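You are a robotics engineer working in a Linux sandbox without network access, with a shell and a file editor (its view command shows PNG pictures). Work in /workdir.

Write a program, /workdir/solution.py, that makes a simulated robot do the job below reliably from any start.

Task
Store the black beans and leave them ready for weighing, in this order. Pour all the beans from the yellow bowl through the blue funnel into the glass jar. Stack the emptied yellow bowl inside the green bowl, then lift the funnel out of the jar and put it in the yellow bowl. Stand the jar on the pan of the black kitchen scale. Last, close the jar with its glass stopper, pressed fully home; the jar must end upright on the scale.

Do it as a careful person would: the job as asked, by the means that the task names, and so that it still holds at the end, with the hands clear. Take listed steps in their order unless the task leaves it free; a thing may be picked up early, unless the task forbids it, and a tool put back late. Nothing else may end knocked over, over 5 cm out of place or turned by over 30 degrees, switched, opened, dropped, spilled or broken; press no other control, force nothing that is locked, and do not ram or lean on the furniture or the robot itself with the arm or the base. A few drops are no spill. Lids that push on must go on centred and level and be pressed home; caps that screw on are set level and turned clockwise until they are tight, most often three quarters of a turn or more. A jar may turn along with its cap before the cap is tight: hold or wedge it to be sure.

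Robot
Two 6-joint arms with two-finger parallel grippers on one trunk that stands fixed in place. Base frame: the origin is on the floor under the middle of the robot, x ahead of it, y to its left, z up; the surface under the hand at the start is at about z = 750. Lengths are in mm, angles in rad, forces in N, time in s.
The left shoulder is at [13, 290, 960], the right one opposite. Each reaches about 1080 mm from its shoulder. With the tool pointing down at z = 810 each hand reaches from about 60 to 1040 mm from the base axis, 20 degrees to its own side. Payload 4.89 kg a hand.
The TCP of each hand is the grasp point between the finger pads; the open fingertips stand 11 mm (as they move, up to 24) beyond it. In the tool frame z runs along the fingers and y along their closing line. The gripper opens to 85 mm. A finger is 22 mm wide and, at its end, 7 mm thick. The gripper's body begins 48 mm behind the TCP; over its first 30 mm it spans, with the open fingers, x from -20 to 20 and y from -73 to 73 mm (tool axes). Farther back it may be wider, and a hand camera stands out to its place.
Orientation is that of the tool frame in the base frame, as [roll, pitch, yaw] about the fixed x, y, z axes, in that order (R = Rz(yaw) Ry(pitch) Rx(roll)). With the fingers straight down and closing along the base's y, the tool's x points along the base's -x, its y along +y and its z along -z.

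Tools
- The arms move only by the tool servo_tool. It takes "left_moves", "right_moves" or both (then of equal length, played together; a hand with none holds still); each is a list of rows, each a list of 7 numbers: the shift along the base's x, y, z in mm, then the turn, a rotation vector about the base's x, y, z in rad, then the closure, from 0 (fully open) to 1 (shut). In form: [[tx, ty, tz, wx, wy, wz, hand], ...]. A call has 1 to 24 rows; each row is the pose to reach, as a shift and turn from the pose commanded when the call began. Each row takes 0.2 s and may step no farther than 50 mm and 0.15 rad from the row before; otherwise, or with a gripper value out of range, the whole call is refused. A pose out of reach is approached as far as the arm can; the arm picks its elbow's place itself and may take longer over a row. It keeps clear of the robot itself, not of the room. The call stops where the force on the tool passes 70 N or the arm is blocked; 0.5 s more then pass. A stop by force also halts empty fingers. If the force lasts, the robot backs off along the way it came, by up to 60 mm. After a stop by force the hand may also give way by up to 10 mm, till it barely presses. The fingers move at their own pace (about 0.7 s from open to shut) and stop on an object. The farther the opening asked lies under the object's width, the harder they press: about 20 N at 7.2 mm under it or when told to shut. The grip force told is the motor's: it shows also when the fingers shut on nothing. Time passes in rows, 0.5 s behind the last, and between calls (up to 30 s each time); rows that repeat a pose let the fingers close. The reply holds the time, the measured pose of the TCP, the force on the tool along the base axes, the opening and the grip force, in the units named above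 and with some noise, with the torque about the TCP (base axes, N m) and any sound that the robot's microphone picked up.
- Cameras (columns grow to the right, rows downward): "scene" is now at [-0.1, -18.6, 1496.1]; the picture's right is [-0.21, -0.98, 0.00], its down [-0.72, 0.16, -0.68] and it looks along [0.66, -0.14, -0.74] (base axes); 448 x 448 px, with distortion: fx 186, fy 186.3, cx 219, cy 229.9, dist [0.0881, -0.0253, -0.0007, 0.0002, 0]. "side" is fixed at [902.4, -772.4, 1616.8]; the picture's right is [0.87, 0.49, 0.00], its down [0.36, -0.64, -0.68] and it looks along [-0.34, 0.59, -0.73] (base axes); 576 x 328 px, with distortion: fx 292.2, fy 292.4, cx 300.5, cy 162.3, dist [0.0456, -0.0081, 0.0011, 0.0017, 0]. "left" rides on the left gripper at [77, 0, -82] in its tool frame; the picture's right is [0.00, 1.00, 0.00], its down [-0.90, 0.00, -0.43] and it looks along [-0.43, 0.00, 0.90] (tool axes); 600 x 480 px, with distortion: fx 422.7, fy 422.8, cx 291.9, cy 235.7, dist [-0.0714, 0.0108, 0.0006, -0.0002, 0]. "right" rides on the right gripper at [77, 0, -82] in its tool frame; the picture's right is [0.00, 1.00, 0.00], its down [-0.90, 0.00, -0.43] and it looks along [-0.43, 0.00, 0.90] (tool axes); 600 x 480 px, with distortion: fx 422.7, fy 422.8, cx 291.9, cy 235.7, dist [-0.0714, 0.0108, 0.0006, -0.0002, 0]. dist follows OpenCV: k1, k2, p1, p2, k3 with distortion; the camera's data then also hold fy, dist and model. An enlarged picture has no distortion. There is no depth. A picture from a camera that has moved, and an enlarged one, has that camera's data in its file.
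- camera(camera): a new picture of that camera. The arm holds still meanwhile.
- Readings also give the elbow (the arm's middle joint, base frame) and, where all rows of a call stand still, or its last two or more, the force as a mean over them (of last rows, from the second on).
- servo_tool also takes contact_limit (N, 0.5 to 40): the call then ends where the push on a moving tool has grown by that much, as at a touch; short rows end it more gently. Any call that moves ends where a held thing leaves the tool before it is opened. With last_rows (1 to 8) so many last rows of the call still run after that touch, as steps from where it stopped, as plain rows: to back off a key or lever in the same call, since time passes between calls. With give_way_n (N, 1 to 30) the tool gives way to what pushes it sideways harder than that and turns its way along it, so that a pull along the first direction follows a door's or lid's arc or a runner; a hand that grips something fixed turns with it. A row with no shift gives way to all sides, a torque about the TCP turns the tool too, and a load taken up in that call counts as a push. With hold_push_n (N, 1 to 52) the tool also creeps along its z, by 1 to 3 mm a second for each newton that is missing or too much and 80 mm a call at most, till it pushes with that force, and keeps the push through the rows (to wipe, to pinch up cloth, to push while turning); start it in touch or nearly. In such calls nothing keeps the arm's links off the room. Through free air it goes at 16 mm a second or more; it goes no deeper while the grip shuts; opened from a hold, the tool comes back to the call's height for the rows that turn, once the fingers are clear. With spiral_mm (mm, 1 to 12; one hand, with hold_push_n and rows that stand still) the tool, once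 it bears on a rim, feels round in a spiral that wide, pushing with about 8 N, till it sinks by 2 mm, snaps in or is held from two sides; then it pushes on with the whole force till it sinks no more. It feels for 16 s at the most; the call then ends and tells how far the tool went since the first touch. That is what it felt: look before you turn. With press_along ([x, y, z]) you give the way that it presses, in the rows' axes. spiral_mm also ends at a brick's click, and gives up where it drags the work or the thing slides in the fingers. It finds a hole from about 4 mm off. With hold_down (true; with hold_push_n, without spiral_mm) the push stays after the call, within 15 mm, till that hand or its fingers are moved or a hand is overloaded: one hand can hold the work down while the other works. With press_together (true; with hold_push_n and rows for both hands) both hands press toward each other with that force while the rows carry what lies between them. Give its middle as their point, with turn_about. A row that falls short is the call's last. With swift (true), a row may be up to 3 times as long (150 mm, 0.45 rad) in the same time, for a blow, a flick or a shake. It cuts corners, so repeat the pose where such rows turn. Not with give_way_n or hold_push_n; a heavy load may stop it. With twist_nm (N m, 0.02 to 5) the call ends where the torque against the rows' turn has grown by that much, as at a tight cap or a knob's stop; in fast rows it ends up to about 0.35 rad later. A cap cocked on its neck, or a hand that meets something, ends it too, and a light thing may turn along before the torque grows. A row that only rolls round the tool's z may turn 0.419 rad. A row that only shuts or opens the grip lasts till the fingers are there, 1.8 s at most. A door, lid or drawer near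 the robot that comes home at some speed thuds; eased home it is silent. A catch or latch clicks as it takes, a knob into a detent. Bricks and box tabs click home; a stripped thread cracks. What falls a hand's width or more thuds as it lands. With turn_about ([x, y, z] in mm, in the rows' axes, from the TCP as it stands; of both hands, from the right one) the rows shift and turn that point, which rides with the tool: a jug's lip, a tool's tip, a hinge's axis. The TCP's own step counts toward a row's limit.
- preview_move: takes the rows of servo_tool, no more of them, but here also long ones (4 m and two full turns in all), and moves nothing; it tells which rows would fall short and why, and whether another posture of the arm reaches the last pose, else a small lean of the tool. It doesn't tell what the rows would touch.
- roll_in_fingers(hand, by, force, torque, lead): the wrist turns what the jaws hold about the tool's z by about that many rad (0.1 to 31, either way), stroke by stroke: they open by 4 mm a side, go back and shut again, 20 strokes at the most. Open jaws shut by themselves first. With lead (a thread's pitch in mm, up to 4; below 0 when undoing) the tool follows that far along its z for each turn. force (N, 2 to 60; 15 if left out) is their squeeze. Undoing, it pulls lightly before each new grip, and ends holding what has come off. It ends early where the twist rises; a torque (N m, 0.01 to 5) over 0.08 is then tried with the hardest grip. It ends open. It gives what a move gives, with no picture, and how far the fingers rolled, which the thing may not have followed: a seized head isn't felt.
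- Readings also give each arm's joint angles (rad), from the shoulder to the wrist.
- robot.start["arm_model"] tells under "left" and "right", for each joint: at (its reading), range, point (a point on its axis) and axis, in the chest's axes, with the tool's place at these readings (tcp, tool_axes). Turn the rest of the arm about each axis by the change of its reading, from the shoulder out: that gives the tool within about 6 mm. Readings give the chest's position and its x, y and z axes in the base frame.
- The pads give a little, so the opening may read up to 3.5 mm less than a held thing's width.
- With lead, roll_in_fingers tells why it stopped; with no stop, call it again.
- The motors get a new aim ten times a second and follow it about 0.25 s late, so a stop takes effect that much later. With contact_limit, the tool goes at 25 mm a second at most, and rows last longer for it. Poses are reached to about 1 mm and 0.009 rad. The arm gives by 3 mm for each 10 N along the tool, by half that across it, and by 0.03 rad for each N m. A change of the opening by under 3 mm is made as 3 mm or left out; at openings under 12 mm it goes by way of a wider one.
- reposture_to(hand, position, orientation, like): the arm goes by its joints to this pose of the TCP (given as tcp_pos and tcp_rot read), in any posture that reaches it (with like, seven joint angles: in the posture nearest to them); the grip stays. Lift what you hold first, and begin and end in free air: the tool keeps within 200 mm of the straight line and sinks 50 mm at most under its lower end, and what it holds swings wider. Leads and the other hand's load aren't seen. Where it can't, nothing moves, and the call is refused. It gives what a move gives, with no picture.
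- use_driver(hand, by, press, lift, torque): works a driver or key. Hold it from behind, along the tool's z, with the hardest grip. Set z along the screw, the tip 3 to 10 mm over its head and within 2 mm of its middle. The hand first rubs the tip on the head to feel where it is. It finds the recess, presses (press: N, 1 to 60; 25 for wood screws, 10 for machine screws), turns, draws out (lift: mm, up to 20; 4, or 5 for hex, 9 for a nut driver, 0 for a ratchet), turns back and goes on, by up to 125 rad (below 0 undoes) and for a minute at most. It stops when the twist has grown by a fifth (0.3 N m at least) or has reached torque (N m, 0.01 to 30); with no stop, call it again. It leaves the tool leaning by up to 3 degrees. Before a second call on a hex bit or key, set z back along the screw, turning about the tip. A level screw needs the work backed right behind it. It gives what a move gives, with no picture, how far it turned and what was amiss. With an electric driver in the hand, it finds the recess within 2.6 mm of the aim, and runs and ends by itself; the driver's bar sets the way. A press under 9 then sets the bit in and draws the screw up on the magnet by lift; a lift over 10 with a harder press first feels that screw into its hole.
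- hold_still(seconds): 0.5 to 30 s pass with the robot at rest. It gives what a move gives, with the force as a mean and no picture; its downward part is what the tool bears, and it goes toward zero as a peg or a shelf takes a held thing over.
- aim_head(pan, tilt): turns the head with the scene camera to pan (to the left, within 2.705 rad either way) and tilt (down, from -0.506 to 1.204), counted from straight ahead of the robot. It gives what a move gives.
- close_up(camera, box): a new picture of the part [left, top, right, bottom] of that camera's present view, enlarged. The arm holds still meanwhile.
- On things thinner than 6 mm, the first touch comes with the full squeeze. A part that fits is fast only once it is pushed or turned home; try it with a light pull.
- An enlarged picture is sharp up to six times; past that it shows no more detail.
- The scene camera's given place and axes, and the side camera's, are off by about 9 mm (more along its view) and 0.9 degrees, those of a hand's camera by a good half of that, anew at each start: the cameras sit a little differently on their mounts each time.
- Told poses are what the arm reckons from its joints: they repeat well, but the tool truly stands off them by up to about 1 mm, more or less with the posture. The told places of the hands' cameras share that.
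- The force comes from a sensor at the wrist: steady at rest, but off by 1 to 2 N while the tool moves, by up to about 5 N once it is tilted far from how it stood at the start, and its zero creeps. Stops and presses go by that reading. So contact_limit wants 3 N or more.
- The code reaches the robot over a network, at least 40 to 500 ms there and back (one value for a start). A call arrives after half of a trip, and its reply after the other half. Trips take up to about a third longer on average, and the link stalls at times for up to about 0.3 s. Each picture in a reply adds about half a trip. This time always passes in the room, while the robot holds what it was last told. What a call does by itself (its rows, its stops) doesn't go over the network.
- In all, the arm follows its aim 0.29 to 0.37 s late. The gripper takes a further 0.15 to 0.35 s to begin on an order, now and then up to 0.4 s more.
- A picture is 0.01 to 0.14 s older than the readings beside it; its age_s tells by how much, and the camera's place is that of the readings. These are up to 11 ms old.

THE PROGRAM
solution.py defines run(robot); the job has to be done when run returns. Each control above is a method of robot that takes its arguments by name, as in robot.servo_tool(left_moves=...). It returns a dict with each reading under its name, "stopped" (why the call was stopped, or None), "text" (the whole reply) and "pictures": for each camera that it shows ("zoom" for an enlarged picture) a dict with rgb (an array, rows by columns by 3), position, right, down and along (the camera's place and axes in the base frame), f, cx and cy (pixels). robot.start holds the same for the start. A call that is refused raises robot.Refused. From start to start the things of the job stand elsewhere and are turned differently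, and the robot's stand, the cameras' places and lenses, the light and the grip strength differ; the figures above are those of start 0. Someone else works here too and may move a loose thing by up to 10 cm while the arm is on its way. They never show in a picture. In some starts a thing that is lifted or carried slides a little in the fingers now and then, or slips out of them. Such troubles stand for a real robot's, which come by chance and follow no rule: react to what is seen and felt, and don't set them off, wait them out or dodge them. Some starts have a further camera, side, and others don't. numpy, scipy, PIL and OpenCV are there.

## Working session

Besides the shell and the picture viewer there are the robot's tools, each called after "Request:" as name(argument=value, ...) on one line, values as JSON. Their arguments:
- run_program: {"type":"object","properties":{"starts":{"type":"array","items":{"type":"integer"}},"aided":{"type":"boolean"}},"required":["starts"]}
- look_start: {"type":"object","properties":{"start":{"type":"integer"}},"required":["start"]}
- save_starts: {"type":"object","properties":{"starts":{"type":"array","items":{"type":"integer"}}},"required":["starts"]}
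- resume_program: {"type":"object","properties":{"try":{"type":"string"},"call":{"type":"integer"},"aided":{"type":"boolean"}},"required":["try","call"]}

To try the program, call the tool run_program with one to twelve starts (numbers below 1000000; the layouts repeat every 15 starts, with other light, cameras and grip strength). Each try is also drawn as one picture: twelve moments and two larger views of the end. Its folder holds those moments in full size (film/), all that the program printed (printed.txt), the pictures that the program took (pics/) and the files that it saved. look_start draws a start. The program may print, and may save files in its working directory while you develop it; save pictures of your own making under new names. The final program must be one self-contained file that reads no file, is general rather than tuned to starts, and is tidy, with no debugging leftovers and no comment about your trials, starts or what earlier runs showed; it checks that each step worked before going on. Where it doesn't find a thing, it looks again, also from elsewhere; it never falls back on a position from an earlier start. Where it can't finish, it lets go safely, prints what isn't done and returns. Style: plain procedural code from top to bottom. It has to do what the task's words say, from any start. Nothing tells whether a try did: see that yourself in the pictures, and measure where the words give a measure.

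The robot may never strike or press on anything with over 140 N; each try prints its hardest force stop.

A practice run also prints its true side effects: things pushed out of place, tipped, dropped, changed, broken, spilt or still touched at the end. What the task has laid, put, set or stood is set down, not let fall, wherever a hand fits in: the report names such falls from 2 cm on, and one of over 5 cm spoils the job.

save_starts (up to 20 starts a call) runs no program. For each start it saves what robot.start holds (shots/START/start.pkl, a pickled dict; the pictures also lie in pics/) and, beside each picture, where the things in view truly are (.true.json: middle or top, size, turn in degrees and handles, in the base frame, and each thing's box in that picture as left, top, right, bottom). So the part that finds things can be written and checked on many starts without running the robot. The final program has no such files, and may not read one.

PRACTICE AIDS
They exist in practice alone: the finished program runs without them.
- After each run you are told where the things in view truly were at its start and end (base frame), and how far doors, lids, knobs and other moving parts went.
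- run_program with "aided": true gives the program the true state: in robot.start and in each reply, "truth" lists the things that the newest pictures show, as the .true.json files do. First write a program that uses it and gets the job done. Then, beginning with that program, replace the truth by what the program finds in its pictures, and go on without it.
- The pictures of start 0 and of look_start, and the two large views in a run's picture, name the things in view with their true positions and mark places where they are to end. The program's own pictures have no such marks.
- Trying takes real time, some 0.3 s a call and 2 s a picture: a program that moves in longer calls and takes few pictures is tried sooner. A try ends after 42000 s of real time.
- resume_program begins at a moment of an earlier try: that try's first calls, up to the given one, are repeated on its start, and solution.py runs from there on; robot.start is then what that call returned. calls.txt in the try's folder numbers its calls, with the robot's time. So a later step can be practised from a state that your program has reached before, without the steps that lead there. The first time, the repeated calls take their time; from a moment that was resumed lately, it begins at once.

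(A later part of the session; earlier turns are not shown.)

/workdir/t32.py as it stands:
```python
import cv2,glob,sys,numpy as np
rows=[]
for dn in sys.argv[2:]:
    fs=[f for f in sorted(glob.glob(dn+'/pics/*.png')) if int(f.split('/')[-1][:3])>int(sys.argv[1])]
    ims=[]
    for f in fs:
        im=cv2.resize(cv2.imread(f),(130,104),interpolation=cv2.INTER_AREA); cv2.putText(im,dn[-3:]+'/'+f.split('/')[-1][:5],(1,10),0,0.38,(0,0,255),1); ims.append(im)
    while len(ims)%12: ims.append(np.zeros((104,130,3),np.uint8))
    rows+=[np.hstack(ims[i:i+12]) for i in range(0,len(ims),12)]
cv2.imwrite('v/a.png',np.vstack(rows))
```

```bash
cd /workdir; python3 t28.py 55; cp v/a.png v/b.png; python3 t29.py 55; echo; for s in 143 148 149 150 151 152 153 154 155 156 157 158; do echo -n "$s: "; awk '{printf "%s", ($4=="servo_tool"?".":($4=="camera"?"c":($4=="close_up"?"Z":"H")))}' runs/055_start$s/calls.txt | cut -c30-58,121-; done; python3 t32.py 150 runs/055_start152; cp v/a.png v/c.png; python3 t29.py 55 >/dev/null; python3 -c "
import cv2,numpy as np
ims=[cv2.imread(f'v/{n}.png') for n in 'abc']
cv2.imwrite('v/a.png',np.vstack([np.pad(i,((0,0),(0,1560-i.shape[1]),(0,0))) for i in ims]))"
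```

```text
143 pour views 14 pics (43, 29) | 148 pour views 14 pics (42, 26) | 149 pour views 14 pics (38, 28) | 150 pour views 14 pics (38, 28) | 151 pour views 14 pics (38, 28) | 152 pour views 14 pics (45, 32) | 153 pour views 14 pics (43, 28) | 154 pour views 14 pics (40, 30) | 155 pour views 14 pics (45, 28) | 156 pour views 14 pics (38, 26) | 157 pour views 14 pics (42, 28) | 158 pour views 14 pics (41, 28) | 
143: c.c.c.c.c.c......c.c......cc..c......cc.cc........c.c.c....c.c.....c.......c.ZZ.c.c.c.c..c..c.......c.....c......c...........ZZ.c..c...c.......c..H........
148: .c.c.c.c....c.c......cc.cc.cc...cc.cc........c.c.c....c.c.....c.......c.ZZ.c.c.c.c.c..c...c.......c...........ZZ..c...c.......c..H........
149: c..c.c.c.c.c....c.c......cc.cc......cc.cc........c.c.c....c.c.....c.......c.c..c...c.......c.............c...c.......c..H........
150: ..c.c.c.c.c....c.c......cc.cc......cc.cc........c.c.c....c.c.....c.......c.c..c...c.......c.............c...c.......c..H.......
151: c..c.c.c.c.c....c.c......cc.cc......cc.cc........c.c.c....c.c.....c.......c.c..c...c.......c...........ZZ..c...c.......c..H........
152: c..c.c.c.c.c....c.c......cc.cc......cc.cc........c.c.c....c.c.....c.......c.c..c...c........c.c..c...c.......c...........ZZ..c...c.......c..H....H.........c.c..c.......c..............c...c.......c..H.......
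153: c..c.c.c.ZZ.c.c.c.c.c.c.c...c..cc........c......cc.cc........c.c.c....c.c.....c.......c.c..c...c.......c...........ZZ..c...c.......c..H........
154: c.c..c.c.c.c.c.c.c....c.c..........c......cc.cc........c.c.c....c.c.....c.......c.c..c...c.......c.............c...c...c.......c..H.......
155: c..c.c.c.ZZ.c.c.c....c.c..........c......cc.cc........c.c.c....c.c.....c.......c.ZZ.c.c.c.c..c...c....c..c...c.......c...........ZZ..c...c.......c..H........
156: .c.c.c.c....c.c......cc.cc.cc...cc.cc........c.c.c....c.c.....c.......c.c..c...c.......c...........ZZ..c...c.......c..H........
157: c..c.c.c.ZZ.c.c.c....c.c..........c......cc.cc........c.c.c....c.c.....c.......c.ZZ.c.c.c.c..c...c.......c...........ZZ..c...c.......c..H........
158: ..c.c.c.c.c......c.c......cc..c......cc.cc........c.c.c....c.c.....c.......c.ZZ.c.c.c.c..c...c.......c...........ZZ..c...c.......c..H........
```

View /workdir/v/a.png

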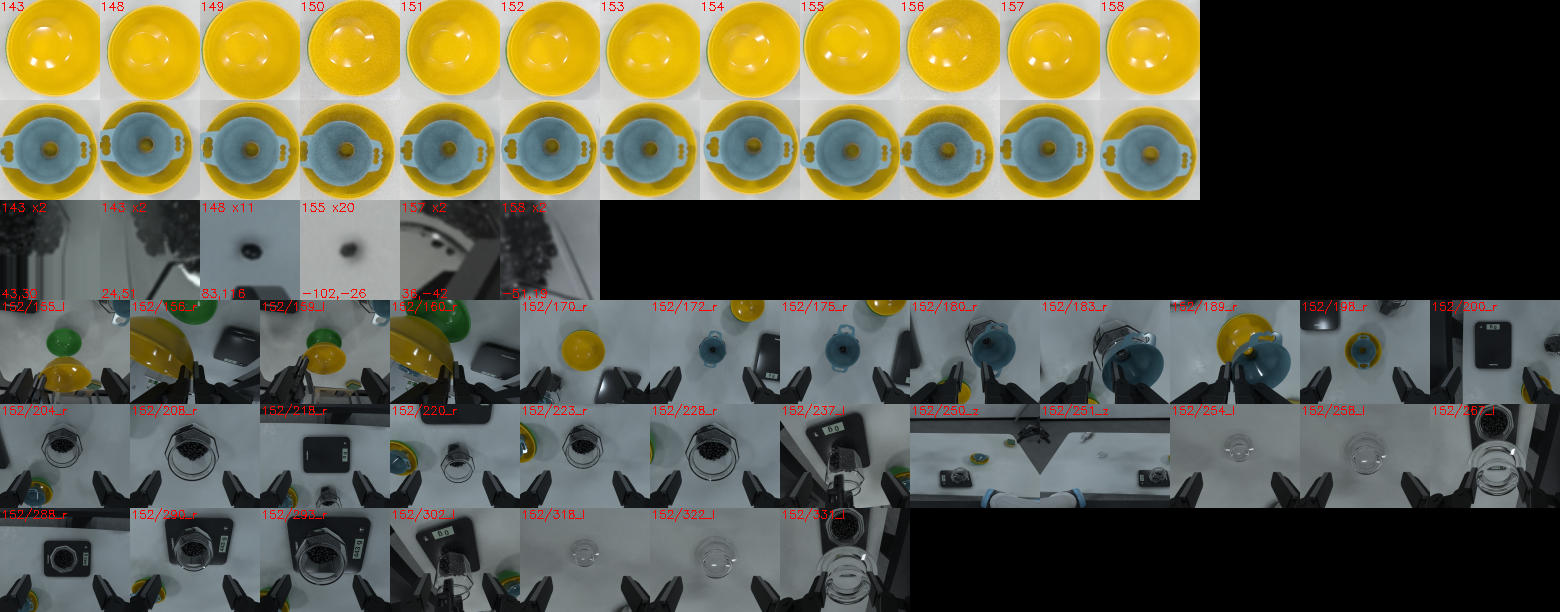

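```bash
cd /workdir; sed -n '182,194p;225,248p' runs/055_start152/calls.txt | awk '{printf "%s:%s%s ", $1, $2, substr($4,1,1)}'; echo; sed -n '196,214p' runs/055_start155/calls.txt | awk '{printf "%s:%s%s ", $1, $2, substr($4,1,1)}'; cat core.py inspect_end.py > solution.py
```

```text
182:334.6s 183:336.5s 184:336.8c 185:339.5s 186:339.8c 187:341.6s 188:342.7s 189:343.0c 190:344.6s 191:345.8s 192:347.4s 193:347.7c 194:351.2s 225:415.6s 226:417.8s 227:421.6s 228:426.6s 229:426.9c 230:429.0s 231:430.6s 232:432.4h 233:435.6s 234:453.2s 235:455.7s 236:457.7s 237:459.6h 238:461.7s 239:466.9s 240:475.2s 241:477.8s 242:479.7s 243:481.9s 244:483.7s 245:487.3s 246:489.7s 247:490.0c 248:492.6s 
196:293.7s 197:293.8c 198:294.9s 199:296.0s 200:297.2s 201:297.3c 202:300.4s 203:302.2s 204:305.9s 205:309.7s 206:312.0s 207:315.9s 208:317.8s 209:317.9c 210:319.8s 211:323.6s 212:325.9s 213:327.6s 214:328.4s 
```

Request:
resume_program(try="055_start149", call=220, aided=true)

```text
start 149: the program ran to its end; ended at 368 s after 7 calls; force stops 0; side effects: none; picture: runs/056_start149/film.png
truly, at the start (base frame, mm): bowl middle [654.0, -188.0, 779.0], turned 5.0 degrees; glass jar middle [673.0, -19.0, 806.0], turned 85.0 degrees; green bowl top [578.0, -450.0, 755.0], turned -152.0 degrees; funnel middle [673.0, -23.0, 856.0], turned 90.0 degrees; yellow bowl top [654.0, -188.0, 755.0], turned 5.0 degrees; kitchen scale pan top [370.0, -41.0, 768.0], turned -180.0 degrees; bowl middle [578.0, -450.0, 779.0], turned -152.0 degrees
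truly, at the end (base frame, mm): bowl middle [577.0, -448.0, 791.0], turned 0.0 degrees; glass jar middle [370.0, -43.0, 824.0], turned 85.0 degrees; green bowl top [578.0, -450.0, 755.0], turned -152.0 degrees; funnel middle [576.0, -457.0, 803.0], turned 86.0 degrees; yellow bowl top [577.0, -447.0, 767.0], turned 0.0 degrees; kitchen scale pan top [370.0, -41.0, 768.0], turned -180.0 degrees; glass stopper middle [370.0, -43.0, 888.0], turned 90.0 degrees; bowl middle [578.0, -450.0, 779.0], turned -152.0 degrees
truly, parts that move: kitchen scale tare button slides from 0 (shut) to 2 (open) mm: -0 at the start, -0 to -0 on the way, -0 at the end
[('glass stopper', [370.0, -43.0, 888.0], 0)]
[('glass stopper', [370.0, -43.0, 888.0], 0)]
```

Request:
resume_program(try="055_start151", call=222, aided=true)

```text
start 151: the program ran to its end; ended at 385 s after 7 calls; force stops 0; side effects: none; picture: runs/057_start151/film.png
truly, at the start (base frame, mm): bowl middle [605.0, 35.0, 779.0], turned 90.0 degrees; glass jar middle [730.0, 24.0, 806.0], turned 85.0 degrees; green bowl top [637.0, -165.0, 755.0], turned 71.0 degrees; funnel middle [730.0, 20.0, 856.0], turned 90.0 degrees; yellow bowl top [605.0, 35.0, 755.0], turned 90.0 degrees; kitchen scale pan top [427.0, 2.0, 768.0], turned -180.0 degrees
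truly, at the end (base frame, mm): bowl middle [635.0, -165.0, 792.0], turned 101.0 degrees; glass jar middle [427.0, 2.0, 824.0], turned 85.0 degrees; green bowl top [638.0, -165.0, 755.0], turned 71.0 degrees; funnel middle [637.0, -170.0, 804.0], turned 87.0 degrees; yellow bowl top [633.0, -164.0, 768.0], turned 101.0 degrees; kitchen scale pan top [427.0, 2.0, 768.0], turned -180.0 degrees; bowl middle [638.0, -165.0, 779.0], turned 71.0 degrees; glass stopper middle [427.0, 2.0, 888.0], turned 90.0 degrees
truly, parts that move: kitchen scale tare button slides from 0 (shut) to 2 (open) mm: -0 at the start, -0 to -0 on the way, -0 at the end
[('glass stopper', [427.0, 2.0, 888.0], 0)]
[('glass stopper', [427.0, 2.0, 888.0], 0)]
```

Request:
resume_program(try="055_start154", call=229, aided=true)

```text
start 154: the program ran to its end; ended at 448 s after 7 calls; force stops 0; side effects: none; picture: runs/058_start154/film.png
truly, at the start (base frame, mm): bowl middle [608.0, -15.0, 779.0], turned 90.0 degrees; glass jar middle [733.0, -26.0, 806.0], turned 85.0 degrees; green bowl top [760.0, -188.0, 755.0], turned 2.0 degrees; funnel middle [733.0, -30.0, 856.0], turned 90.0 degrees; yellow bowl top [608.0, -15.0, 755.0], turned 90.0 degrees; kitchen scale pan top [430.0, -48.0, 768.0], turned 180.0 degrees
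truly, at the end (base frame, mm): bowl middle [758.0, -189.0, 793.0], turned 81.0 degrees; glass jar middle [431.0, -46.0, 824.0], turned 86.0 degrees; green bowl top [760.0, -188.0, 755.0], turned 3.0 degrees; funnel middle [758.0, -191.0, 805.0], turned 88.0 degrees; yellow bowl top [756.0, -189.0, 769.0], turned 81.0 degrees; kitchen scale pan top [430.0, -48.0, 768.0], turned -180.0 degrees; glass stopper middle [431.0, -46.0, 888.0], turned 90.0 degrees; bowl middle [760.0, -188.0, 779.0], turned 3.0 degrees; kitchen scale middle [430.0, -30.0, 759.0], turned -180.0 degrees
truly, parts that move: kitchen scale tare button slides from 0 (shut) to 2 (open) mm: -0 at the start, -0 to -0 on the way, -0 at the end
[('glass stopper', [431.0, -46.0, 888.0], 0)]
[('glass stopper', [431.0, -46.0, 888.0], 0)]
```

```bash
cd /workdir; cp final_v5.py solution.py
```

```text
(no output)
```

```bash
cd /workdir; sed -n '170,184p' runs/055_start152/calls.txt | awk '{printf "%s:%s%s ", $1, $2, substr($4,1,1)}'; cat > solution.py <<'E'
def run(robot):
    print(robot.start['stopped'], [l[:160] for l in robot.start['text'].splitlines() if any(k in l for k in ('heard','tcp_pos','grip_width','spiral','felt'))])
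    for c in ('left','right'):
        r=robot.camera(camera=c)
        print([(t['name'],t.get('centre'),t.get('tilt')) for t in r['truth'] if 'glass' in t['name']])
E
```

```text
170:310.6s 171:310.9c 172:312.5s 173:316.0s 174:317.6s 175:317.9c 176:321.4s 177:324.0s 178:326.0s 179:328.7s 180:331.3s 181:333.3s 182:334.6s 183:336.5s 184:336.8c 
```

Request:
resume_program(try="055_start152", call=234, aided=true)

```text
start 152: the program ran to its end; ended at 454 s after 2 calls; force stops 0; side effects: jar/cap is still touched; picture: runs/059_start152/film.png
truly, at the start (base frame, mm): bowl middle [632.0, 78.0, 779.0], turned 145.0 degrees; glass jar middle [673.0, -151.0, 806.0], turned 85.0 degrees; green bowl top [563.0, -353.0, 755.0], turned 135.0 degrees; funnel middle [673.0, -155.0, 856.0], turned 90.0 degrees; yellow bowl top [632.0, 78.0, 755.0], turned 145.0 degrees; kitchen scale pan top [370.0, -173.0, 768.0], turned -180.0 degrees; bowl middle [563.0, -353.0, 779.0], turned 135.0 degrees
truly, at the end (base frame, mm): bowl middle [560.0, -352.0, 791.0], turned 154.0 degrees; glass jar middle [365.0, -173.0, 824.0], turned 80.0 degrees; green bowl top [563.0, -352.0, 755.0], turned 134.0 degrees; funnel middle [561.0, -356.0, 803.0], turned 90.0 degrees; yellow bowl top [558.0, -352.0, 767.0], turned 154.0 degrees; kitchen scale pan top [370.0, -173.0, 768.0], turned 180.0 degrees; glass stopper middle [365.0, -173.0, 889.0], turned 81.0 degrees; kitchen scale middle [370.0, -155.0, 759.0], turned 180.0 degrees; kitchen scale tare button middle [315.0, -69.0, 769.0], slid to -0.0 (shut 0.0, open 2.0); bowl middle [563.0, -352.0, 779.0], turned 134.0 degrees
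truly, parts that move: kitchen scale tare button slides from 0 (shut) to 2 (open) mm: -0 at the start, -0 to -0 on the way, -0 at the end
None ['left_tcp_pos: [365.3, -172.5, 916.1]', 'left_grip_width: 50.4', 'right_tcp_pos: [400.0, -429.9, 1150.0]', 'right_grip_width: 85.2']
[('glass jar', [365.0, -173.0, 824.0], 0), ('glass stopper', [365.0, -173.0, 889.0], 0)]
[('glass jar', [365.0, -173.0, 824.0], 0), ('glass stopper', [365.0, -173.0, 889.0], 0)]
```

Request:
resume_program(try="055_start152", call=179, aided=true)

```text
start 152: the program ran to its end; ended at 330 s after 2 calls; force stops 0; side effects: none; picture: runs/060_start152/film.png
truly, at the start (base frame, mm): bowl middle [632.0, 78.0, 779.0], turned 145.0 degrees; glass jar middle [673.0, -151.0, 806.0], turned 85.0 degrees; green bowl top [563.0, -353.0, 755.0], turned 135.0 degrees; funnel middle [673.0, -155.0, 856.0], turned 90.0 degrees; yellow bowl top [632.0, 78.0, 755.0], turned 145.0 degrees; kitchen scale pan top [370.0, -173.0, 768.0], turned -180.0 degrees; bowl middle [563.0, -353.0, 779.0], turned 135.0 degrees
truly, at the end (base frame, mm): bowl middle [560.0, -352.0, 791.0], turned 154.0 degrees; glass jar middle [575.0, -148.0, 806.0], turned 84.0 degrees; green bowl top [563.0, -352.0, 755.0], turned 134.0 degrees; funnel middle [561.0, -356.0, 803.0], turned 90.0 degrees; yellow bowl top [558.0, -352.0, 767.0], turned 154.0 degrees; kitchen scale pan top [370.0, -173.0, 768.0], turned -180.0 degrees; kitchen scale middle [370.0, -155.0, 759.0], turned -180.0 degrees; bowl middle [563.0, -352.0, 779.0], turned 134.0 degrees; kitchen scale tare button middle [315.0, -69.0, 769.0], slid to -0.0 (shut 0.0, open 2.0)
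truly, parts that move: kitchen scale tare button slides from 0 (shut) to 2 (open) mm: -0 at the start, -0 to -0 on the way, -0 at the end
stopped in row 9 (right hand): the held thing left the tool; the commanded pose is now the measured one ['left_tcp_pos: [400.0, 429.3, 1150.0]', 'left_grip_width: 85.2', 'right_tcp_pos: [509.5, -161.5, 896.4]', 'right_grip_width: 32.9']
[('glass jar', [575.0, -148.0, 806.0], 0)]
[('glass jar', [575.0, -148.0, 806.0], 0)]
```

Request:
resume_program(try="055_start155", call=203, aided=true)

```text
start 155: the program ran to its end; ended at 302 s after 2 calls; force stops 0; side effects: jar is still touched; picture: runs/061_start155/film.png
truly, at the start (base frame, mm): bowl middle [648.0, -153.0, 779.0], turned 90.0 degrees; glass jar middle [773.0, -164.0, 806.0], turned 85.0 degrees; green bowl top [609.0, -497.0, 755.0], turned -103.0 degrees; funnel middle [773.0, -168.0, 856.0], turned 90.0 degrees; yellow bowl top [648.0, -153.0, 755.0], turned 90.0 degrees; kitchen scale pan top [470.0, -186.0, 768.0], turned -180.0 degrees; kitchen scale middle [470.0, -168.0, 759.0], turned -180.0 degrees; kitchen scale tare button middle [415.0, -82.0, 769.0], slid to -0.0 (shut 0.0, open 2.0)
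truly, at the end (base frame, mm): bowl middle [608.0, -495.0, 791.0], turned 27.0 degrees; glass jar middle [771.0, -162.0, 806.0], turned 86.0 degrees; green bowl top [609.0, -496.0, 755.0], turned -103.0 degrees; funnel middle [607.0, -503.0, 803.0], turned 90.0 degrees; yellow bowl top [607.0, -495.0, 767.0], turned 27.0 degrees; kitchen scale pan top [470.0, -186.0, 768.0], turned -180.0 degrees; kitchen scale middle [470.0, -168.0, 759.0], turned -180.0 degrees; bowl middle [609.0, -496.0, 779.0], turned -103.0 degrees
truly, parts that move: kitchen scale tare button slides from 0 (shut) to 2 (open) mm: -0 at the start, -0 to -0 on the way, -0 at the end
None ['left_tcp_pos: [400.0, 430.2, 1150.0]', 'left_grip_width: 85.1', 'right_tcp_pos: [770.7, -162.3, 858.6]', 'right_grip_width: 80.7']
[('glass jar', [771.0, -162.0, 806.0], 0)]
[('glass jar', [771.0, -162.0, 806.0], 0)]
```

```bash
cd /workdir; cp final_v5.py solution.py; sed -n '166,196p' runs/055_start155/calls.txt | awk '{printf "%s:%s%s ", $1, $2, substr($4,1,1)}'
```

```text
166:248.0s 167:249.8s 168:251.9s 169:253.2s 170:254.5s 171:254.5c 172:258.5s 173:258.6c 174:259.4c 175:262.9s 176:263.0c 177:266.0s 178:266.1c 179:269.3s 180:269.4c 181:272.4s 182:272.5c 183:276.4s 184:277.3s 185:277.3c 186:278.4s 187:279.5s 188:280.8s 189:280.9c 190:284.3s 191:285.9s 192:287.2s 193:289.6s 194:289.7c 195:292.8s 196:293.7s 
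```

```bash
cd /workdir; cat > solution.py <<'E'
def run(robot):
    print(robot.start['stopped'], [l[:160] for l in robot.start['text'].splitlines() if any(k in l for k in ('heard','right_tcp_pos','right_grip_width','right_wrist_force'))])
    r=robot.camera(camera='right')
    print([(t['name'],t.get('centre'),t.get('tilt')) for t in r['truth'] if 'glass' in t['name']])
E
```

```text
(no output)
```

Request:
resume_program(try="055_start155", call=190, aided=true)

```text
start 155: the program ran to its end; ended at 284 s after 1 calls; force stops 0; side effects: jar is still touched; picture: runs/062_start155/film.png
truly, at the start (base frame, mm): bowl middle [648.0, -153.0, 779.0], turned 90.0 degrees; glass jar middle [773.0, -164.0, 806.0], turned 85.0 degrees; green bowl top [609.0, -497.0, 755.0], turned -103.0 degrees; funnel middle [773.0, -168.0, 856.0], turned 90.0 degrees; yellow bowl top [648.0, -153.0, 755.0], turned 90.0 degrees; kitchen scale pan top [470.0, -186.0, 768.0], turned -180.0 degrees; kitchen scale middle [470.0, -168.0, 759.0], turned -180.0 degrees; kitchen scale tare button middle [415.0, -82.0, 769.0], slid to -0.0 (shut 0.0, open 2.0)
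truly, at the end (base frame, mm): bowl middle [608.0, -495.0, 791.0], turned 27.0 degrees; glass jar middle [772.0, -162.0, 806.0], turned 86.0 degrees; green bowl top [609.0, -496.0, 755.0], turned -103.0 degrees; funnel middle [607.0, -503.0, 803.0], turned 90.0 degrees; yellow bowl top [607.0, -495.0, 767.0], turned 27.0 degrees; kitchen scale pan top [470.0, -186.0, 768.0], turned -180.0 degrees; kitchen scale middle [470.0, -168.0, 759.0], turned -180.0 degrees; kitchen scale tare button middle [415.0, -82.0, 769.0], slid to -0.0 (shut 0.0, open 2.0); bowl middle [609.0, -496.0, 779.0], turned -103.0 degrees
truly, parts that move: kitchen scale tare button slides from 0 (shut) to 2 (open) mm: -0 at the start, -0 to -0 on the way, -0 at the end
stopped in row 2 (right hand): the force on the tool changed by as much as was asked; the commanded pose now lies on the row's line, as far along as the tool got ['right_tcp_pos: [770.3, -161.3, 856.8]', 'right_wrist_force: [-0.2, 0.9, 1.2]', 'right_grip_width: 85.1']
[('glass jar', [772.0, -162.0, 806.0], 0)]
```

```bash
cd /workdir; cp final_v5.py solution.py; cmp solution.py runs/055_start158/solution.py && echo identical; python3 -c "import solution"; grep -n "#" solution.py | grep -v -- "-----" | cut -c1-170 | head -40; grep -n -i "start \|starts\|trial\|truth\|open(\|debug\|print(" solution.py | cut -c1-140
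```

```text
identical
16:CAMERA_PLACE = np.array([77.0, 0.0, -82.0])     # in the tool frame
18:CAMERA_DIP = 64.55 * DEG                        # of its axis, with the fingers straight down
19:JOINTS = [0, 1, 3, 4, 5, 6]                     # the entries of the arm model that turn
22:TRAVEL = TABLE + 250                            # empty fingers pass over everything at this height
29:# Convex outlines of the coloured things: (radius, height) from the middle of the rim.
36:# Rings that show on the glass things: (radius, height from the middle of the top, weight).
42:             "stopper": (235, 58), "scale": (420, 86)}      # distance, and dip in degrees
44:# The hand as balls (x, y, z, radius) in the tool frame: fingers, links, camera, connector, body.
48:BOWL_TRAVEL = FUNNEL_TOP + BOWL_HEIGHT + 15     # height of the carried bowl's rim
49:FUNNEL_TRAVEL = FUNNEL_TOP + 62                 # and of the carried funnel's
50:JAR_GRIP, STOPPER_GRIP = 5.0, 2.0               # from the top down to the TCP
52:# The way of the pouring lip: the bowl's tilt in degrees, the lip's setback from the funnel's middle, its height there.
57:state = {}      # the robot, its last reply, the grip orders, the corrections of the camera mounts
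58:places = {}     # where each thing was last seen
59:heights = {}    # how high each thing's top stands by now
118:# The grip on the bowl, in a frame at the middle of its rim with the pouring lip along x: a pinch on the
119:# wall at the side, leaning 20 degrees with the wall and 35 degrees back so that the wrist stays high in the pour.
624:    if name == "stopper" and "jar" in places:      # the jar's rings can pass for the stopper's
833:        lying = axis[2] < 0.9       # too little of a lying thing's rim shows from here
986:        if hold and angle_between(hold[1], BOWL_GRIP_AXES[2]) > 5 * DEG:      # it has slid: take it anew
1263:    # No snap was heard: a light pull tells whether the jar comes along.
1273:        del places["stopper"]       # glare on the scale can pass for the stopper
142:    start = state["robot"].start
156:    """Poses from start to end. The pivot (tool frame) goes straight, and the wrist is not wound up."""
180:    angles, start = reading(hand, "joint angles")[JOINTS], tool_pose(hand)
196:        start = end
203:    state["heard"] += [line for line in state["reply"]["text"].splitlines() if line.startswith("heard")]
1323:                    print(f"Not done: {', '.join(to_do)} ({trouble}).")
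```

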